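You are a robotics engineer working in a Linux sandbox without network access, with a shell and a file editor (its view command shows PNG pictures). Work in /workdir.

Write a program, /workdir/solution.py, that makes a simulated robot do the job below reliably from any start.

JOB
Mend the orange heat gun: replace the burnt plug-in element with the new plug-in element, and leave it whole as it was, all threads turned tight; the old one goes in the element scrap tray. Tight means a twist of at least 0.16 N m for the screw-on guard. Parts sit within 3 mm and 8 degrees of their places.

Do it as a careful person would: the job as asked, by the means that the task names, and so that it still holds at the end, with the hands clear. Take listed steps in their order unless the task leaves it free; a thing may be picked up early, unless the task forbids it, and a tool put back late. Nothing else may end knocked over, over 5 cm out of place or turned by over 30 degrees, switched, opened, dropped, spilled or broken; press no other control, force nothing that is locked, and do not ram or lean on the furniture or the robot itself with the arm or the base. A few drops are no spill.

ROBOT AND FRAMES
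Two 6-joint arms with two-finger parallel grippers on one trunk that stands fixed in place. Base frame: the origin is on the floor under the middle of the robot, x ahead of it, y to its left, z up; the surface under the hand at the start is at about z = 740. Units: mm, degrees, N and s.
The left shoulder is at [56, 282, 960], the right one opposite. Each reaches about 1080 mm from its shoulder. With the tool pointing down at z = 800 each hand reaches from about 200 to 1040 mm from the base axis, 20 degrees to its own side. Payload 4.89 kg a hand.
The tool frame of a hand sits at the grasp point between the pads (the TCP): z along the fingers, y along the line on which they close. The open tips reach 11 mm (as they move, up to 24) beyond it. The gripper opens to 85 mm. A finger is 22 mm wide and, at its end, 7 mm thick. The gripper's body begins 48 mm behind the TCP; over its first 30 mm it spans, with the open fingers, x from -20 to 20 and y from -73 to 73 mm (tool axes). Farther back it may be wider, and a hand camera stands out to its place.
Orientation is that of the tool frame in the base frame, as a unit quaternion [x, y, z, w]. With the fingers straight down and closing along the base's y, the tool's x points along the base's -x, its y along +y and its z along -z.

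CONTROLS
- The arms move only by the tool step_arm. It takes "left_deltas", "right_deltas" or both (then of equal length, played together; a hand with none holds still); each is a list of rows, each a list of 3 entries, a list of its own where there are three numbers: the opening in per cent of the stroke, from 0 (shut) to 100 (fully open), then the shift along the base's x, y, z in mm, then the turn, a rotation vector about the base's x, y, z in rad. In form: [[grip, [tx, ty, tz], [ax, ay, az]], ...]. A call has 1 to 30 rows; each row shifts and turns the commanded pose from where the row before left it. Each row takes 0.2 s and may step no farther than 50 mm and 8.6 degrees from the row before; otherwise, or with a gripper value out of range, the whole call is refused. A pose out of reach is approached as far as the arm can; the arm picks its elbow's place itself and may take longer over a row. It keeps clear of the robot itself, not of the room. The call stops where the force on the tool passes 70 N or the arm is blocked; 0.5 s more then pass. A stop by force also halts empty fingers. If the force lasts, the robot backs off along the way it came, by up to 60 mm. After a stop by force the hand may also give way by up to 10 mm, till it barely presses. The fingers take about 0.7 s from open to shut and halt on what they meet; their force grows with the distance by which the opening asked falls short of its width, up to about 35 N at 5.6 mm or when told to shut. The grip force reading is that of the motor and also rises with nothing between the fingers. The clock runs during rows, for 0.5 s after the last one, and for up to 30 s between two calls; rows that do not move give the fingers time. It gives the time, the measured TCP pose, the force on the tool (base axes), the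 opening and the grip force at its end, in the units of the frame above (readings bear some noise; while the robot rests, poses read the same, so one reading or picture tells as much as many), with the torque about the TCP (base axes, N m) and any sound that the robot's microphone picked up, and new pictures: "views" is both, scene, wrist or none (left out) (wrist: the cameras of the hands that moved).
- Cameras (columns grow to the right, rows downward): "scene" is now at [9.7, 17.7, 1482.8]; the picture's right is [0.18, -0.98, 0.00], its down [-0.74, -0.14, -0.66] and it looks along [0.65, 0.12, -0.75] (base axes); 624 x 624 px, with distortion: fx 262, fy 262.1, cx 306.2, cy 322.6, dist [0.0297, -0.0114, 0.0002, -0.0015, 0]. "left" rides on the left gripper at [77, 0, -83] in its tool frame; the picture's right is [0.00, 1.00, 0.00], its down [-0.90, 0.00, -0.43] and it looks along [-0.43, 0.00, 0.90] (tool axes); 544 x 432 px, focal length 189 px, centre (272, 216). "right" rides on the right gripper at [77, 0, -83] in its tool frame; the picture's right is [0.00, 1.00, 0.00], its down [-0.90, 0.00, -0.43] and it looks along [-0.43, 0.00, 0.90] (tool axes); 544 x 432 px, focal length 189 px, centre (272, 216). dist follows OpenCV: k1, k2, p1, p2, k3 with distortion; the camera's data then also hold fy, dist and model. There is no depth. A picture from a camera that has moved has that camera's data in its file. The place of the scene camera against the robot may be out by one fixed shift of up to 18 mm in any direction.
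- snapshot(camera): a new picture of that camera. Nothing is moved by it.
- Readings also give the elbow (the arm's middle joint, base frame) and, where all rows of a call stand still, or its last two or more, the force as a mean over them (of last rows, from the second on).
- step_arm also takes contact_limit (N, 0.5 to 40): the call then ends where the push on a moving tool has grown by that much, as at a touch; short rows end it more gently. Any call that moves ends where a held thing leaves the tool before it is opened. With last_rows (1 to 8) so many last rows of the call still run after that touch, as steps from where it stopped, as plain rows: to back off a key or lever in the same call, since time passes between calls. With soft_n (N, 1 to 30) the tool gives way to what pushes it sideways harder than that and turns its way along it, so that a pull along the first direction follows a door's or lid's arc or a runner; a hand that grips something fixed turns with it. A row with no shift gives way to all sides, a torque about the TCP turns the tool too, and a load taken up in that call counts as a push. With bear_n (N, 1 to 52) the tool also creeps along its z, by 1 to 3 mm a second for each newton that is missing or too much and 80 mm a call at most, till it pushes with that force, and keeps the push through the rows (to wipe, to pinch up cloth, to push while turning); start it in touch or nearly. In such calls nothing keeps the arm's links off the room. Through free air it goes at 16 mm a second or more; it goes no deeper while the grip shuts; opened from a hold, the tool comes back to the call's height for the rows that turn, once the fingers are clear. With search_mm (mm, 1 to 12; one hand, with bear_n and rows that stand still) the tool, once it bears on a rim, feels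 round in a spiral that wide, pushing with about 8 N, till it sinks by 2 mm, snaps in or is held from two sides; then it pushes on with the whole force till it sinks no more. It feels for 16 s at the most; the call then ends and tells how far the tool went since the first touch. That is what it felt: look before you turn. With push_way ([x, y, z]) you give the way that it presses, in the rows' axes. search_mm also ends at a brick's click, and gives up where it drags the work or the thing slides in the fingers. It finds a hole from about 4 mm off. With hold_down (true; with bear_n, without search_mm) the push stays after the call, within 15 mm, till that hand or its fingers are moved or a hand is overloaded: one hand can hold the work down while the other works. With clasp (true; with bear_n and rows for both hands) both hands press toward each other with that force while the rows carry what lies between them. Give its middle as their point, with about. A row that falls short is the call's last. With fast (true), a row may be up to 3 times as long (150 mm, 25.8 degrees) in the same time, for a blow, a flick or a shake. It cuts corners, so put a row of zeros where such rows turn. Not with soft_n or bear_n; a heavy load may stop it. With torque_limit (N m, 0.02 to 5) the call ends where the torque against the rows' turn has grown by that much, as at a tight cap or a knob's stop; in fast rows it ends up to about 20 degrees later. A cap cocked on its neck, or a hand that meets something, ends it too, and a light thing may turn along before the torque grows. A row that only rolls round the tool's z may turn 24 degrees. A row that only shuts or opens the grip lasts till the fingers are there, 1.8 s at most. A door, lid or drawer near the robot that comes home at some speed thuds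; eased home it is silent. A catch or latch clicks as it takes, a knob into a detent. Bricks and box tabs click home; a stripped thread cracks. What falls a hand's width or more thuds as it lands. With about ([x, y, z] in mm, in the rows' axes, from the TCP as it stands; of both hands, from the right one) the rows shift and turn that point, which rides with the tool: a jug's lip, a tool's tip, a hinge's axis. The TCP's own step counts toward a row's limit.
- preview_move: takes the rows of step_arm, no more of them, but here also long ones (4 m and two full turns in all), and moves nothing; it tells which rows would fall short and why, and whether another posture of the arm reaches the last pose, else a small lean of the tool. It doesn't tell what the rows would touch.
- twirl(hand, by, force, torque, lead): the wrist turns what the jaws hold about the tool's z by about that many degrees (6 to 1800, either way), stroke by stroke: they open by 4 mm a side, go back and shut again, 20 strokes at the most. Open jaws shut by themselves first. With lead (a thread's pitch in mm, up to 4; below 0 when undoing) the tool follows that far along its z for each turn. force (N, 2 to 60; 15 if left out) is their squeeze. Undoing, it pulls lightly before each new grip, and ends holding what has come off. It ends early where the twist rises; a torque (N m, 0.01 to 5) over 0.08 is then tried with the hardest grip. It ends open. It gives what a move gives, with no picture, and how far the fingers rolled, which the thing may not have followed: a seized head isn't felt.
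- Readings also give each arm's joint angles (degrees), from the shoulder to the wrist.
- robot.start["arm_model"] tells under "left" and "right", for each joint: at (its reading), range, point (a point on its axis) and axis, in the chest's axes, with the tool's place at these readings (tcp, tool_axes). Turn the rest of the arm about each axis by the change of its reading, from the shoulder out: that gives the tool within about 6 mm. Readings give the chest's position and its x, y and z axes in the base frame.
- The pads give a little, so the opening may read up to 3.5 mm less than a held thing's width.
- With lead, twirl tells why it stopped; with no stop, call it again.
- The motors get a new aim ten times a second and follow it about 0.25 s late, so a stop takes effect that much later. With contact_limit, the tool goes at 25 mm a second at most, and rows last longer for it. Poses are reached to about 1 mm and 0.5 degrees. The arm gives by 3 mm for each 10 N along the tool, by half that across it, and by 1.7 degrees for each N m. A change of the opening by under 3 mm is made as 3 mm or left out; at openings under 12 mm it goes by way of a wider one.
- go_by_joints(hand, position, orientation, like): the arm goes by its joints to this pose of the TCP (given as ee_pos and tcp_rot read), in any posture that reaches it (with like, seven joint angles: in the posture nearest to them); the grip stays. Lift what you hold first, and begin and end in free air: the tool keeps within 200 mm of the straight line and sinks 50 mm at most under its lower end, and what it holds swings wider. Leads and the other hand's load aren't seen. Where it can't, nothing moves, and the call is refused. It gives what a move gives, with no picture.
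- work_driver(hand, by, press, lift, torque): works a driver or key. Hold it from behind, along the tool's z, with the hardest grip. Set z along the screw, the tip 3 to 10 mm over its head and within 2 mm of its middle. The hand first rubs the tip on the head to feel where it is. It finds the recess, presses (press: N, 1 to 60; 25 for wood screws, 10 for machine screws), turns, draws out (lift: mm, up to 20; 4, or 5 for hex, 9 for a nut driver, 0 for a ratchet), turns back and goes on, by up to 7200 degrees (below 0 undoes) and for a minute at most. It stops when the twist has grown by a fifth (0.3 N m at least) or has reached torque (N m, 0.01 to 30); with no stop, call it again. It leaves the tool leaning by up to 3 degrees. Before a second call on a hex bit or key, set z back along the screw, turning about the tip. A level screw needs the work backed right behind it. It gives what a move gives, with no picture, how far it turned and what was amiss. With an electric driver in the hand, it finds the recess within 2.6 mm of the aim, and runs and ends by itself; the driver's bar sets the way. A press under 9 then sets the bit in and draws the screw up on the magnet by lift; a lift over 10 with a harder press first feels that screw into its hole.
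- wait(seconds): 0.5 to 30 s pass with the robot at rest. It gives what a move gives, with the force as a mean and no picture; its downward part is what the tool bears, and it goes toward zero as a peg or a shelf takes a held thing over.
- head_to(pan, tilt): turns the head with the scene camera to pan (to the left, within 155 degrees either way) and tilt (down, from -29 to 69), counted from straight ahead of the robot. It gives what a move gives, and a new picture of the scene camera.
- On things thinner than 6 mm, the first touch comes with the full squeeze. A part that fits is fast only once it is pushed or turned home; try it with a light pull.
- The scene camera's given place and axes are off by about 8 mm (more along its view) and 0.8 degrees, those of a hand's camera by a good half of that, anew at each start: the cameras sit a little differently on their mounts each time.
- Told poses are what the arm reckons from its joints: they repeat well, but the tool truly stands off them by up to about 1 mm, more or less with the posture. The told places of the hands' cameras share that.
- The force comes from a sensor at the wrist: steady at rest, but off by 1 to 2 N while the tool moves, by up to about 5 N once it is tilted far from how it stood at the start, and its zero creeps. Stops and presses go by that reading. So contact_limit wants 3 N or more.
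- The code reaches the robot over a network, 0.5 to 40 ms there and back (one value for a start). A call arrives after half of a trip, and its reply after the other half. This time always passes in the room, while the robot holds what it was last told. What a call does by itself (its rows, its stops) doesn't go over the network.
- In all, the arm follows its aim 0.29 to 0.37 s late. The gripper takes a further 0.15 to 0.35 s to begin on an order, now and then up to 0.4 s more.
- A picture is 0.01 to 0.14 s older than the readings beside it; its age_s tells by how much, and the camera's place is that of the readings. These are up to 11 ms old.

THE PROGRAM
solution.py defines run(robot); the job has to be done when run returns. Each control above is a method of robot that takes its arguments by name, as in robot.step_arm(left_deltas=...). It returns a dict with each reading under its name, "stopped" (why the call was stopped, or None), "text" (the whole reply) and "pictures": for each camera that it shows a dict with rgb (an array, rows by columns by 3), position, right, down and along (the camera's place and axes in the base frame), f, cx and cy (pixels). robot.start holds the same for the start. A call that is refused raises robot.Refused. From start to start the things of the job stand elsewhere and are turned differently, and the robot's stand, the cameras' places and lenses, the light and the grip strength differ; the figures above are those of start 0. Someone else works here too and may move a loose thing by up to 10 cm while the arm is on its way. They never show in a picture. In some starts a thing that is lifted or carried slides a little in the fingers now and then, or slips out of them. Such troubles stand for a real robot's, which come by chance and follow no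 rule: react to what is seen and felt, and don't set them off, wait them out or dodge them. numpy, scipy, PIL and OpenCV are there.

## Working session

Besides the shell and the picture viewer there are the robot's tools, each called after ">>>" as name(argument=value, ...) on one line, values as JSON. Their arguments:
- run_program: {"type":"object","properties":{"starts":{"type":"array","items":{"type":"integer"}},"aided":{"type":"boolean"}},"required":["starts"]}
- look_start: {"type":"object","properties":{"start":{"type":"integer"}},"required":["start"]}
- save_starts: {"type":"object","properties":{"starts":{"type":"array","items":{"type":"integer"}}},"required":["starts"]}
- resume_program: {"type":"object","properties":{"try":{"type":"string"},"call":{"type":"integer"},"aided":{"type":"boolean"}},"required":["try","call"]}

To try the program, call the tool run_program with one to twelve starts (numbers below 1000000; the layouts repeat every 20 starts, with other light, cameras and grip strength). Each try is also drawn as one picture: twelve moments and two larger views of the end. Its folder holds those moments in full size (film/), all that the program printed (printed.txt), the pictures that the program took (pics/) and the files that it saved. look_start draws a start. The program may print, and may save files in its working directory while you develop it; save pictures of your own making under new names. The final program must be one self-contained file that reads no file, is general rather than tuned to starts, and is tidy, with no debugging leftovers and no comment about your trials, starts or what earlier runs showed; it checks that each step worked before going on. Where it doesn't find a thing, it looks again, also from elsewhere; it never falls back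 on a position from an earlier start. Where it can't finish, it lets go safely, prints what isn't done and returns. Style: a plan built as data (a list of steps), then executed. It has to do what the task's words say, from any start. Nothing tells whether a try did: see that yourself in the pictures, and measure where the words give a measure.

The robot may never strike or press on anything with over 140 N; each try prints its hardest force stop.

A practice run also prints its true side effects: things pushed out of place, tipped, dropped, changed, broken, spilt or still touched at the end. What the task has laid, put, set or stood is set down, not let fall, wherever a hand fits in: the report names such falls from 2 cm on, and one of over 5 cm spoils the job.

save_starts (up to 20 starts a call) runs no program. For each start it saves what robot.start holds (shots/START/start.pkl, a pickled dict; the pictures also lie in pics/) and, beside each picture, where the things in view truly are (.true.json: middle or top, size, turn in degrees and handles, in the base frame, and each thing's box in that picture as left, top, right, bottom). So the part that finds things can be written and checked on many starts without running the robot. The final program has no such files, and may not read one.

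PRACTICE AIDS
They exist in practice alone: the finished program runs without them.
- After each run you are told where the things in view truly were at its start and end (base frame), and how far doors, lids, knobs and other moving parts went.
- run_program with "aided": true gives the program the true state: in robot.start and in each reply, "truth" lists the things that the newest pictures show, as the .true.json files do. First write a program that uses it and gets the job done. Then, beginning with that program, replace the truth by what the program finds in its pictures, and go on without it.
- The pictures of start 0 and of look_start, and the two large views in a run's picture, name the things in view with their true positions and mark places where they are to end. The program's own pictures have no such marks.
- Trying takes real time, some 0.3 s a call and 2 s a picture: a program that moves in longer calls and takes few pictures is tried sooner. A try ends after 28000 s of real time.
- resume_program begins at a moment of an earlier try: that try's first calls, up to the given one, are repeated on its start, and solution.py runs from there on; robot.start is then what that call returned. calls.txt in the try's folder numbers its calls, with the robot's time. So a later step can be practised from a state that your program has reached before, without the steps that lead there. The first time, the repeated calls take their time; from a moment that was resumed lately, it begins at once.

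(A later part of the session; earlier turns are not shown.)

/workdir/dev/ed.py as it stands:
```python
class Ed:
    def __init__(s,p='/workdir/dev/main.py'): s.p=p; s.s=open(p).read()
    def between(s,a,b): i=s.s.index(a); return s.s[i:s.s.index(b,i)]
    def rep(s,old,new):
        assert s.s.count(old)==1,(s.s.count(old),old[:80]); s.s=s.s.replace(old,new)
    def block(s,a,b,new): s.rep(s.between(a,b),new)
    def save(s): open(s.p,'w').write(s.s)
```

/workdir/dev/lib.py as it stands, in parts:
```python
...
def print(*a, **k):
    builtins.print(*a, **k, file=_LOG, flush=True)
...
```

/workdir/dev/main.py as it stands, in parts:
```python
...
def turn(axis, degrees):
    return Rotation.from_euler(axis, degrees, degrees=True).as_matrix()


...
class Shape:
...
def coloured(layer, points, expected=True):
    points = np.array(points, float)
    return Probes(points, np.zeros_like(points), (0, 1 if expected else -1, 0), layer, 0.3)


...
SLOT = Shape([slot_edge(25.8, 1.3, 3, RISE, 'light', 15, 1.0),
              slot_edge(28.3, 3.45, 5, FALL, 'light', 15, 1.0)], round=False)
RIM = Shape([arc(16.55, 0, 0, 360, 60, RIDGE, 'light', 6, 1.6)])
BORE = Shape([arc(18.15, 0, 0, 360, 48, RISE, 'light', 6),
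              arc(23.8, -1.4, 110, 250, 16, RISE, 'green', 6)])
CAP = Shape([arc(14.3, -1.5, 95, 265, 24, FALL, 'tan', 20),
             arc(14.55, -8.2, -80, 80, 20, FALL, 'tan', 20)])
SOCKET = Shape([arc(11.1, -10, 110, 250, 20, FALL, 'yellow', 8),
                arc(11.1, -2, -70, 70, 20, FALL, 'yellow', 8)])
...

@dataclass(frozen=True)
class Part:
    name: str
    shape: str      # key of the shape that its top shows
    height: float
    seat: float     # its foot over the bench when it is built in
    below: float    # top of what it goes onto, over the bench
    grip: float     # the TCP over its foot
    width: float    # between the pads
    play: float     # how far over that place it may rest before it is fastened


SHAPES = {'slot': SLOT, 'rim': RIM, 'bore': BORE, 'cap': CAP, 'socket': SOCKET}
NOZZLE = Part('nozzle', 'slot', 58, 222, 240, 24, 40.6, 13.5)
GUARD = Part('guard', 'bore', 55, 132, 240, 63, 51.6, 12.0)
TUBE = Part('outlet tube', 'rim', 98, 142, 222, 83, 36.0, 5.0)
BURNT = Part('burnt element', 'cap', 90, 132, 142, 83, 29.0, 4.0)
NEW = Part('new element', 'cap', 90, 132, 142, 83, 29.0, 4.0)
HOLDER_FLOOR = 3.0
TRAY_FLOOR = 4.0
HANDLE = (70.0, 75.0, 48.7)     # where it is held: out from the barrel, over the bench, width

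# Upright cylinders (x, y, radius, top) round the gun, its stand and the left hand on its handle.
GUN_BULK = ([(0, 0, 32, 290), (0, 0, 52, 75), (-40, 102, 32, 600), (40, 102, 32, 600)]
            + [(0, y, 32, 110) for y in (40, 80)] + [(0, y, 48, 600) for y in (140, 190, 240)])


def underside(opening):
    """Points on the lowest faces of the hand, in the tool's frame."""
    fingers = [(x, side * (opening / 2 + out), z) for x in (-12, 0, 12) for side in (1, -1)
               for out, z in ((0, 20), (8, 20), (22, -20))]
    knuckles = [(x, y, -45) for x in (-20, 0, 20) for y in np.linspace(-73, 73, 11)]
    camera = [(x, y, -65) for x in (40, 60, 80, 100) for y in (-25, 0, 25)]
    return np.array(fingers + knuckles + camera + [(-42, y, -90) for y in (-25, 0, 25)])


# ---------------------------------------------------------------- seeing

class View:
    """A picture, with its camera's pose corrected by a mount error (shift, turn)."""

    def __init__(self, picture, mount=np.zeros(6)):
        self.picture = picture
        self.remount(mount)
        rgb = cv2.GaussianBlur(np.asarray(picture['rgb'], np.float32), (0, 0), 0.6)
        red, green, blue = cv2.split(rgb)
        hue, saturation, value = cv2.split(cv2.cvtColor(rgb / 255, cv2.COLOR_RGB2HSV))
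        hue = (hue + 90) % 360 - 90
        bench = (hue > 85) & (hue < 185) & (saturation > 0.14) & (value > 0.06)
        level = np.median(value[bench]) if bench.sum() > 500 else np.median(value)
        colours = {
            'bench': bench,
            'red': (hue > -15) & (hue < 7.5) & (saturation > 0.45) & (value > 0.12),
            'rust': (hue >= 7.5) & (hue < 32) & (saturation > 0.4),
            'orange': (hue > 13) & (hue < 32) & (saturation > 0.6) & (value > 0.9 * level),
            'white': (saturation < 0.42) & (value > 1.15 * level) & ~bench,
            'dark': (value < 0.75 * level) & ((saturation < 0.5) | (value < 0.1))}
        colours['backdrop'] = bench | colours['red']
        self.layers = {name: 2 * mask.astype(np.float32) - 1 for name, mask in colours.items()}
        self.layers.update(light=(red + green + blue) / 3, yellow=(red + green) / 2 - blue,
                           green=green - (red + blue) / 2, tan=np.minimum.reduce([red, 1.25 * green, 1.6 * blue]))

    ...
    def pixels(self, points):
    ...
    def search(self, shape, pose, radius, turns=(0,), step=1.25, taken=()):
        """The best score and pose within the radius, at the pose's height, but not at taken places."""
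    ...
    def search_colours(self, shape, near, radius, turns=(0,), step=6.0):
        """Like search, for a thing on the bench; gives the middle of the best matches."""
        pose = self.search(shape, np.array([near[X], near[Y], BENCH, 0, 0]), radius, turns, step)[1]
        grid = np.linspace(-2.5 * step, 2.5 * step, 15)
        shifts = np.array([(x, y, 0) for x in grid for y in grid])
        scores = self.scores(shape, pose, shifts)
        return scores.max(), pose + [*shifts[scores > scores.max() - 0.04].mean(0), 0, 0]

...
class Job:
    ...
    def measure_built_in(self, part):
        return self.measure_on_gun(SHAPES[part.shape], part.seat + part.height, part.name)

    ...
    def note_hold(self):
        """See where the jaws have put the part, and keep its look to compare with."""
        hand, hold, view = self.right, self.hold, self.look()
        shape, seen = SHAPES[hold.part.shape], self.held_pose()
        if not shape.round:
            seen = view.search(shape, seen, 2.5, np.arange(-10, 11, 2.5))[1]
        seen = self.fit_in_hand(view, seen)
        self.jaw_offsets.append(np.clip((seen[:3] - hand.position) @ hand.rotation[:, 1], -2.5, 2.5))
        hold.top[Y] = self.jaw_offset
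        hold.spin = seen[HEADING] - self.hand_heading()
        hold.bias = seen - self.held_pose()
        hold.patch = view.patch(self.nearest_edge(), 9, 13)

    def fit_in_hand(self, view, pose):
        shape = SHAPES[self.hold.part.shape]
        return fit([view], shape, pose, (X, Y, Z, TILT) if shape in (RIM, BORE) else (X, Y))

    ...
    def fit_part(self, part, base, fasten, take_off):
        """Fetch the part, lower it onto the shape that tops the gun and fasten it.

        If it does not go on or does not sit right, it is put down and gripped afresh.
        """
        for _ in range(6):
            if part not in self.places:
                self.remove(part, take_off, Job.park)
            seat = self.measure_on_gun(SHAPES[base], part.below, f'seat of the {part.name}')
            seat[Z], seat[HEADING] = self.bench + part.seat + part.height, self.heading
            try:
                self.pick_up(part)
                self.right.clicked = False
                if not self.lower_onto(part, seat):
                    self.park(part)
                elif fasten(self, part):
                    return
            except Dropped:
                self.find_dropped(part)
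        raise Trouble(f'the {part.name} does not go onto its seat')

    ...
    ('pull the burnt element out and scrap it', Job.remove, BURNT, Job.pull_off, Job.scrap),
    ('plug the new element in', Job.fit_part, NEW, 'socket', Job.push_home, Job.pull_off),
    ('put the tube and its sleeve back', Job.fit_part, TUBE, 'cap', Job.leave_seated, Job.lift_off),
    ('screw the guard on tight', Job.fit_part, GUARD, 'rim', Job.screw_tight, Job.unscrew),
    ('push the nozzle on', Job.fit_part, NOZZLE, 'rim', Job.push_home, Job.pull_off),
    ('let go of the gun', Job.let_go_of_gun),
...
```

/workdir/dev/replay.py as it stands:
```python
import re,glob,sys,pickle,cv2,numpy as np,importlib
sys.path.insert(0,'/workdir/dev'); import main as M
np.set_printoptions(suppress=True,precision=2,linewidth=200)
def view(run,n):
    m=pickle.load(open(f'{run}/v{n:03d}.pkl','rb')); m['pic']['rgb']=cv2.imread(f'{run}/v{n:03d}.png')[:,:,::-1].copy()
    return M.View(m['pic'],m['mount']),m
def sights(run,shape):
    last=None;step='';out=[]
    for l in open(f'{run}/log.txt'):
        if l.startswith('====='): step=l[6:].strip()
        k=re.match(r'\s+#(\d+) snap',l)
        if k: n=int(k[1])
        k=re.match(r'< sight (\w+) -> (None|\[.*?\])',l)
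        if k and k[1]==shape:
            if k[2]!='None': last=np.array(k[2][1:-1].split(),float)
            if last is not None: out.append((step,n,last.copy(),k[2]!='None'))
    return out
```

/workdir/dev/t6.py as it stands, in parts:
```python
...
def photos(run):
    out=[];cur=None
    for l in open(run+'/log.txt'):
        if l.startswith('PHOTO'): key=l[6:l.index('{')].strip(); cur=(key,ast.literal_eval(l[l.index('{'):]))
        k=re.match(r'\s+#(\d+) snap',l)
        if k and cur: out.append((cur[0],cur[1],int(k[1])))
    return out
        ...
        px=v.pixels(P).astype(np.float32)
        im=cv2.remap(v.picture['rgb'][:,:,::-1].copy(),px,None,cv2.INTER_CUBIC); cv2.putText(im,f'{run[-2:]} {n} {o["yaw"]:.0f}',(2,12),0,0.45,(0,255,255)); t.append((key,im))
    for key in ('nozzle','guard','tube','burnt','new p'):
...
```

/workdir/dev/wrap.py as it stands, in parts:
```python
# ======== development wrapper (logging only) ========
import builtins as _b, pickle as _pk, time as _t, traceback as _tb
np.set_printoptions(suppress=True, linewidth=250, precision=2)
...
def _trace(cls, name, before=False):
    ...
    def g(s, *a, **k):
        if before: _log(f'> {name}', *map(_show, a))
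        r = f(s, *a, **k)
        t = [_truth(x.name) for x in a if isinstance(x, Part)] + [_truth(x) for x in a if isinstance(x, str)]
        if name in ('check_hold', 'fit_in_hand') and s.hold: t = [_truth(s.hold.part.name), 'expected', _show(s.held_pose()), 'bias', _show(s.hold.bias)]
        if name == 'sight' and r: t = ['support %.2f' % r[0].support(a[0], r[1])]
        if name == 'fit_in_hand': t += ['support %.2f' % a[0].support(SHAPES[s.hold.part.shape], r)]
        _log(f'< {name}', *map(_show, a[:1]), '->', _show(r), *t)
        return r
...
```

View /workdir/pics/lying.png

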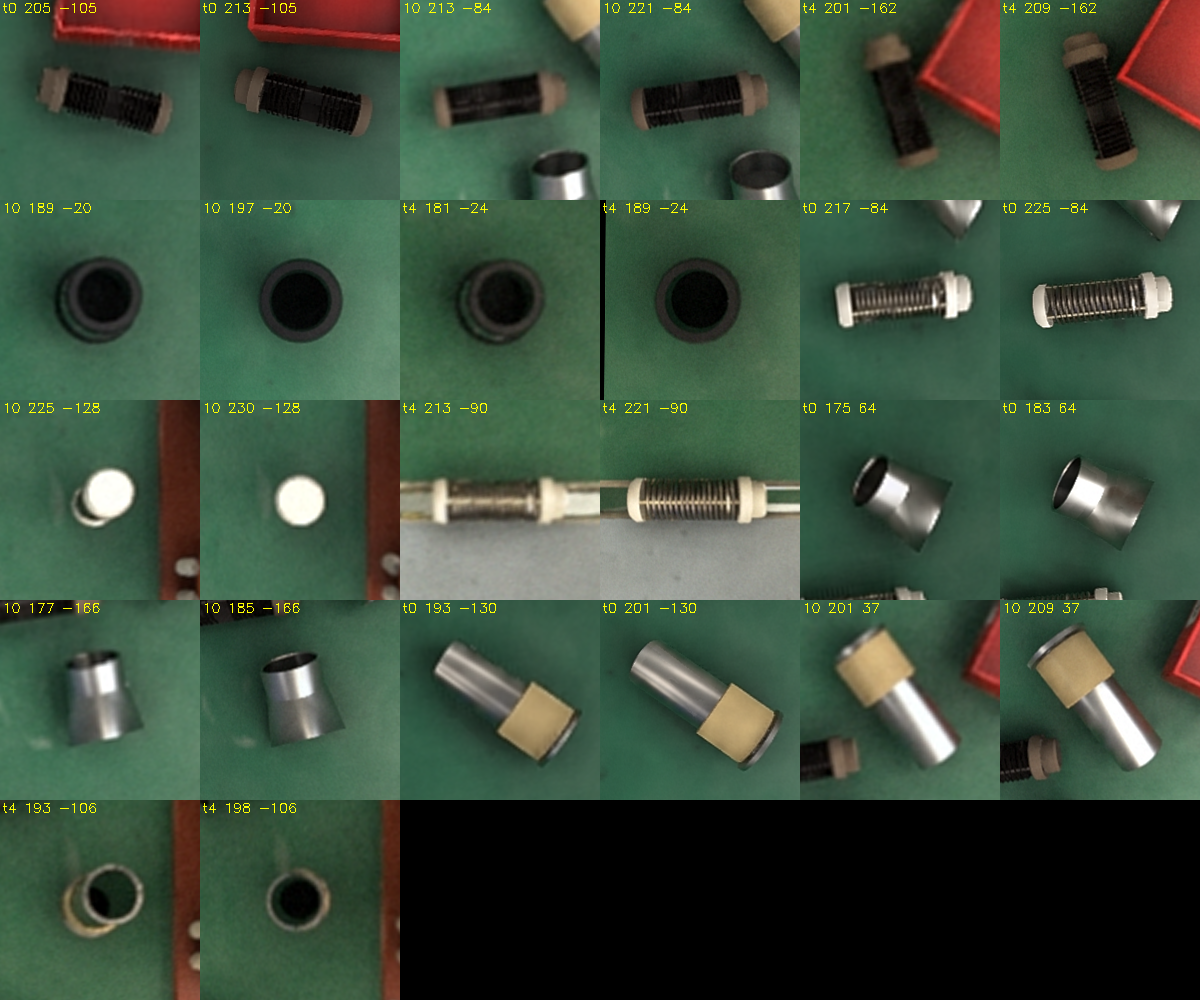

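```bash
cd /workdir/dev; cp main.py main_v3.py; python3 - <<'E'
from ed import Ed
e=Ed()
e.block("@dataclass(frozen=True)\nclass Part:","HOLDER_FLOOR",'''@dataclass(frozen=True)
class Side:
    """A part lying on the bench. The shape's origin is under its grip point, x is toward its top."""
    shape: Shape
    tilt: float     # of its axis, from upright
    grip: float     # the grip point, from its foot
    rest: float     # the grip point, over the bench


def side(tilt, grip, rest, sections, *marks):
    """Sections are (x, half width) from foot to top; marks are (layer, x, expected) along the axis."""
    (foot, _), (top, _) = sections[0], sections[-1]
    inside = [(x, y * half, rest) for x, half in sections for y in (-0.6, 0, 0.6)]
    around = ([(x, y * (half + 6), rest) for x, half in sections for y in (-1, 1)]
              + [(x, y, rest) for x in (foot - 13, top + 13) for y in (-8, 0, 8)])
    probes = [coloured('bench', inside, False), coloured('backdrop', around)]
    probes += [coloured(layer, [(x, y, rest + 5) for y in (-7, -2, 2, 7)], expected) for layer, x, expected in marks]
    return Side(Shape(probes, round=False), tilt, grip, rest)


@dataclass(frozen=True)
class Part:
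    name: str
    shape: Shape    # what its top looks like
    height: float
    seat: float     # its foot over the bench when it is built in
    below: float    # top of what it goes onto, over the bench
    grip: float     # the TCP over its foot
    width: float    # between the pads
    play: float     # how far over its seat it may rest before it is fastened
    side: Side


ELEMENT_SECTIONS = [(-72, 11), (-62, 15), (-45, 15), (-25, 15), (-5, 15), (10, 14)]
NOZZLE = Part('nozzle', SLOT, 58, 222, 240, 24, 40.6, 13.5,
              side(114, 14, 20, [(-15, 17), (-5, 20), (8, 20), (18, 22), (27, 26), (35, 30)]))
GUARD = Part('guard', BORE, 55, 132, 240, 63, 51.6, 12.0,
             side(98, 38, 28, [(-35, 31), (-26, 31), (-12, 26), (0, 26), (13, 25)], ('dark', -26, True), ('dark', 0, True)))
TUBE = Part('outlet tube', RIM, 98, 142, 222, 83, 36.0, 5.0,
            side(94, 75, 19, [(-71, 23), (-55, 21), (-40, 21), (-20, 18), (0, 18), (19, 18)],
                 ('mica', -62, True), ('mica', -47, True), ('mica', 0, False)))
BURNT = Part('burnt element', CAP, 90, 132, 142, 83, 29.0, 4.0,
             side(91, 76, 15, ELEMENT_SECTIONS, ('dark', -61, False), ('dark', -30, True), ('dark', -2, True)))
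NEW = Part('new element', CAP, 90, 132, 142, 83, 29.0, 4.0,
           side(91, 76, 15, ELEMENT_SECTIONS, ('white', -61, True), ('white', 11, True), ('white', -2, False)))
''')
e.rep("""            'dark': (value""","""            'mica': (hue > 25) & (hue < 65) & (saturation > 0.28) & (value > 0.8 * level),
            'dark': (value""")
s=e.s
s=s.replace("SHAPES[part.shape]","part.shape").replace("SHAPES[hold.part.shape]","hold.part.shape").replace("SHAPES[self.hold.part.shape]","self.hold.part.shape").replace("SHAPES[base]","base")
s=s.replace("NEW, 'socket',","NEW, SOCKET,").replace("TUBE, 'cap',","TUBE, CAP,").replace("GUARD, 'rim',","GUARD, RIM,").replace("NOZZLE, 'rim',","NOZZLE, RIM,")
e.s=s; e.save()
w=Ed('/workdir/dev/wrap.py')
w.rep("import builtins as _b,","SHAPES = {'slot': SLOT, 'rim': RIM, 'bore': BORE, 'cap': CAP, 'socket': SOCKET, **{'side_' + p.name[:3]: p.side.shape for p in (NOZZLE, GUARD, TUBE, BURNT, NEW)}}\nimport builtins as _b,")
w.rep("SHAPES[s.hold.part.shape]","s.hold.part.shape")
w.save()
E
grep -n SHAPES main.py; cat > t7.py <<'E'
from replay import *
from t6 import photos
import time
P={'nozzle':M.NOZZLE,'guard':M.GUARD,'tube':M.TUBE,'burnt':M.BURNT,'new p':M.NEW}
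items=[(r,k,o,n) for r in sorted(glob.glob('/workdir/runs/028_*')) for k,o,n in photos(r)]
items+=[('/workdir/runs/027_start18','nozzle',dict(centre=[539,-38,754],tilt=114),n) for n in (280,285,290,295)]
items+=[('/workdir/runs/028_start7','guard',dict(centre=[866,-224,769],tilt=98),n) for n in (146,162)]
tiles=[]
for run,key,o,n in sorted(items,key=lambda i:i[1]):
    v,m=view(run,n); part=P[key]; c=np.array(o['centre'],float); sh=part.side.shape
    s,p=v.search_colours(sh,c,50,range(0,360,10),step=2.5)
    s2,p2=v.search(sh,p+[*(M.turn('z',p[3])@[part.height-2*part.side.grip,0,0]),180,0],20,range(-20,21,10),2.5)
    mid=p[:2]+(M.turn('z',p[3])@[(part.height/2-part.side.grip)*np.sin(np.radians(part.side.tilt)),0,0])[:2]
    t=time.time(); s3,p3=v.search(sh,np.array([*c[:2],740,0,0]),400,range(0,360,20),7,taken=[c+[dx,dy,0] for dx in range(-60,61,20) for dy in range(-60,61,20)])
    print(run[-2:],key,n,'tilt',o['tilt'],'s=%.2f flip %.2f'%(s,s2),'err',mid-c[:2],'hd',p[3],'| false %.2f'%s3,p3[:2],'%.1fs'%(time.time()-t))
E
python3 t7.py
```

```text
t0 burnt 205 tilt 91 s=1.00 flip 0.79 err [-0.02  0.6 ] hd 340.0 | false 0.71 [ 591. -172.] 0.4s
t0 burnt 209 tilt 91 s=1.00 flip 0.83 err [-0.45 -0.21] hd 350.0 | false 0.71 [ 451. -165.] 0.4s
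t0 burnt 213 tilt 91 s=1.00 flip 0.83 err [-0.76 -0.78] hd 350.0 | false 0.71 [ 451. -172.] 0.4s
10 burnt 213 tilt 91 s=1.00 flip 0.83 err [1.62 0.95] hd 190.0 | false 0.70 [ 582. -190.] 0.3s
10 burnt 217 tilt 91 s=1.00 flip 0.83 err [1.54 1.08] hd 190.0 | false 0.71 [ 568. -225.] 0.4s
10 burnt 221 tilt 91 s=1.00 flip 0.83 err [ 2.15 -0.27] hd 190.0 | false 0.83 [ 631. -197.] 0.3s
t4 burnt 201 tilt 91 s=0.96 flip 0.78 err [ 0.11 -1.23] hd 290.0 | false 0.70 [ 514. -235.] 0.4s
t4 burnt 205 tilt 91 s=1.00 flip 0.79 err [ 0.02 -0.26] hd 290.0 | false 0.71 [ 514. -235.] 0.4s
t4 burnt 209 tilt 91 s=1.00 flip 0.79 err [-0.32  0.69] hd 290.0 | false 0.83 [ 661. -221.] 0.5s
10 guard 189 tilt 0 s=0.84 flip 0.82 err [5.87 2.58] hd 300.0 | false 0.75 [210. -26.] 0.3s
10 guard 193 tilt 0 s=0.84 flip 0.84 err [7.83 2.95] hd 20.0 | false 0.69 [252.  93.] 0.3s
10 guard 197 tilt 0 s=0.90 flip 0.84 err [0.89 0.4 ] hd 270.0 | false 0.81 [ 665. -236.] 0.3s
t4 guard 181 tilt 0 s=0.84 flip 0.79 err [1.46 0.69] hd 230.0 | false 0.69 [423. 183.] 0.3s
t4 guard 185 tilt 0 s=0.89 flip 0.84 err [-0.25 -2.74] hd 100.0 | false 0.74 [262. 183.] 0.3s
t4 guard 189 tilt 0 s=0.90 flip 0.85 err [-1.68  0.47] hd 310.0 | false 0.70 [ 563. -132.] 0.3s
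t7 guard 146 tilt 98 s=0.84 flip 0.84 err [39.3  11.78] hd 20.0 | false 0.84 [ 586. -203.] 0.3s
t7 guard 162 tilt 98 s=0.84 flip 0.79 err [-13.28  -4.41] hd 190.0 | false 0.61 [ 607. -189.] 0.3s
t0 new p 217 tilt 91 s=0.99 flip 0.83 err [ 3.29 -0.29] hd 190.0 | false 0.66 [469. -94.] 0.4s
t0 new p 221 tilt 91 s=0.99 flip 0.86 err [ 2.3  -0.15] hd 180.0 | false 0.51 [448. 256.] 0.4s
t0 new p 225 tilt 91 s=1.00 flip 0.90 err [ 2.35 -0.29] hd 190.0 | false 0.73 [ 525. -192.] 0.4s
10 new p 225 tilt 0 s=0.50 flip 0.29 err [-7.01 -7.16] hd 220.0 | false 0.50 [691.  25.] 0.4s
10 new p 228 tilt 0 s=0.42 flip 0.17 err [11.76 19.26] hd 60.0 | false 0.48 [775. 263.] 0.3s
10 new p 230 tilt 0 s=0.46 flip 0.19 err [10.65 21.14] hd 60.0 | false 0.71 [ 712. -220.] 0.4s
t4 new p 213 tilt 91 s=0.46 flip 0.42 err [-15.55  -0.89] hd 0.0 | false 0.71 [ 531. -274.] 0.4s
t4 new p 217 tilt 91 s=0.62 flip 0.48 err [-0.82 -0.72] hd 180.0 | false 0.60 [ 517. -288.] 0.4s
t4 new p 221 tilt 91 s=0.58 flip 0.58 err [ 0.08 -2.12] hd 190.0 | false 0.69 [ 531. -232.] 0.4s
t0 nozzle 175 tilt 114 s=0.89 flip 0.87 err [1.   1.21] hd 340.0 | false 0.66 [528. 378.] 0.3s
t0 nozzle 179 tilt 114 s=0.94 flip 0.89 err [-0.69 -1.61] hd 320.0 | false 0.64 [304.  42.] 0.3s
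t0 nozzle 183 tilt 114 s=0.94 flip 0.94 err [ 0.05 -0.86] hd 320.0 | false 1.00 [ 493. -112.] 0.3s
10 nozzle 177 tilt 114 s=0.94 flip 0.88 err [-0.57 -2.6 ] hd 280.0 | false 1.00 [ 586. -274.] 0.3s
10 nozzle 181 tilt 114 s=0.89 flip 0.89 err [-0.96 -0.89] hd 280.0 | false 1.00 [ 586. -274.] 0.3s
10 nozzle 185 tilt 114 s=0.89 flip 0.89 err [-3.09  5.28] hd 100.0 | false 1.00 [ 572. -274.] 0.3s
t4 nozzle 173 tilt 114 s=0.89 flip 0.88 err [-2.08 -2.54] hd 50.0 | false 0.61 [550. 489.] 0.3s
18 nozzle 280 tilt 114 s=0.90 flip 0.89 err [-0.21  5.94] hd 90.0 | false 0.75 [329. 137.] 0.3s
18 nozzle 285 tilt 114 s=0.94 flip 0.89 err [-0.18  4.95] hd 90.0 | false 1.00 [ 518. -122.] 0.3s
18 nozzle 290 tilt 114 s=0.94 flip 0.89 err [-2.97  9.36] hd 100.0 | false 0.69 [266. 186.] 0.3s
18 nozzle 295 tilt 114 s=0.94 flip 0.91 err [-0.12 -7.6 ] hd 280.0 | false 1.00 [ 581. -129.] 0.3s
t0 tube 193 tilt 94 s=1.00 flip 0.39 err [1.76 0.3 ] hd 140.0 | false 0.66 [ 519. -158.] 0.3s
t0 tube 197 tilt 94 s=1.00 flip 0.37 err [2.44 0.79] hd 150.0 | false 0.66 [ 526. -102.] 0.4s
t0 tube 201 tilt 94 s=1.00 flip 0.37 err [ 1.43 -1.45] hd 140.0 | false 0.67 [ 547. -116.] 0.4s
10 tube 201 tilt 94 s=1.00 flip 0.49 err [0.65 0.13] hd 310.0 | false 0.66 [ 649. -264.] 0.4s
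10 tube 205 tilt 94 s=1.00 flip 0.50 err [-0.28  0.08] hd 310.0 | false 0.66 [ 635. -257.] 0.4s
10 tube 209 tilt 94 s=1.00 flip 0.50 err [-0.1  -0.48] hd 310.0 | false 0.66 [ 642. -271.] 0.3s
t4 tube 193 tilt 0 s=0.33 flip 0.29 err [-2.   -6.07] hd 340.0 | false 0.38 [664. 122.] 0.4s
t4 tube 196 tilt 0 s=0.37 flip 0.25 err [  2.03 -17.6 ] hd 280.0 | false 0.42 [643. 108.] 0.4s
t4 tube 198 tilt 0 s=0.39 flip 0.24 err [-16.78  -5.32] hd 190.0 | false 0.69 [ 517. -277.] 0.4s
```

```bash
cd /workdir/dev; cat > t8.py <<'E'
from replay import *
from t6 import photos
items=[(r,k,o,n) for r in sorted(glob.glob('/workdir/runs/028_*')) for k,o,n in photos(r) if k=='nozzle']
items+=[('/workdir/runs/027_start18','nozzle',dict(centre=[539,-38,754],tilt=114),n) for n in (280,295)]
items+=[('/workdir/runs/028_start7','guard',dict(centre=[866,-224,769],tilt=98),n) for n in (146,162)]
items+=[('/workdir/runs/028_start7','nozzle',dict(centre=[347,162,754],tilt=98),n) for n in (109,)] if 0 else []
t=[]
for run,key,o,n in items:
    v,m=view(run,n); c=np.array(o['centre'],float)
    g=np.arange(-50,50,0.5); P=np.stack(np.meshgrid(g,g[::-1]),-1); P=np.dstack([P+c[:2],np.full(P.shape[:2],c[2])])
    px=v.pixels(P).astype(np.float32)
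    im=cv2.remap(v.picture['rgb'][:,:,::-1].copy(),px,None,cv2.INTER_CUBIC)
    gr=v.layers['green']/(v.layers['light']+8); gr=gr/np.median(gr[v.layers['bench']>0])
    a=cv2.remap(np.clip(gr*170+30,0,255).astype(np.uint8),px,None,cv2.INTER_LINEAR); b=cv2.remap(((v.layers['bench']+1)*127).astype(np.uint8),px,None,cv2.INTER_LINEAR)
    cv2.putText(im,f'{run[-2:]} {n}',(2,12),0,0.45,(0,255,255))
    t.append(np.hstack([im,cv2.cvtColor(a,8),cv2.cvtColor(b,8)]))
while len(t)%2: t.append(t[0]*0)
cv2.imwrite('/workdir/pics/lying.png',np.vstack([np.hstack(t[i:i+2]) for i in range(0,len(t),2)]))
E
python3 t8.py
```

```text
(no output)
```

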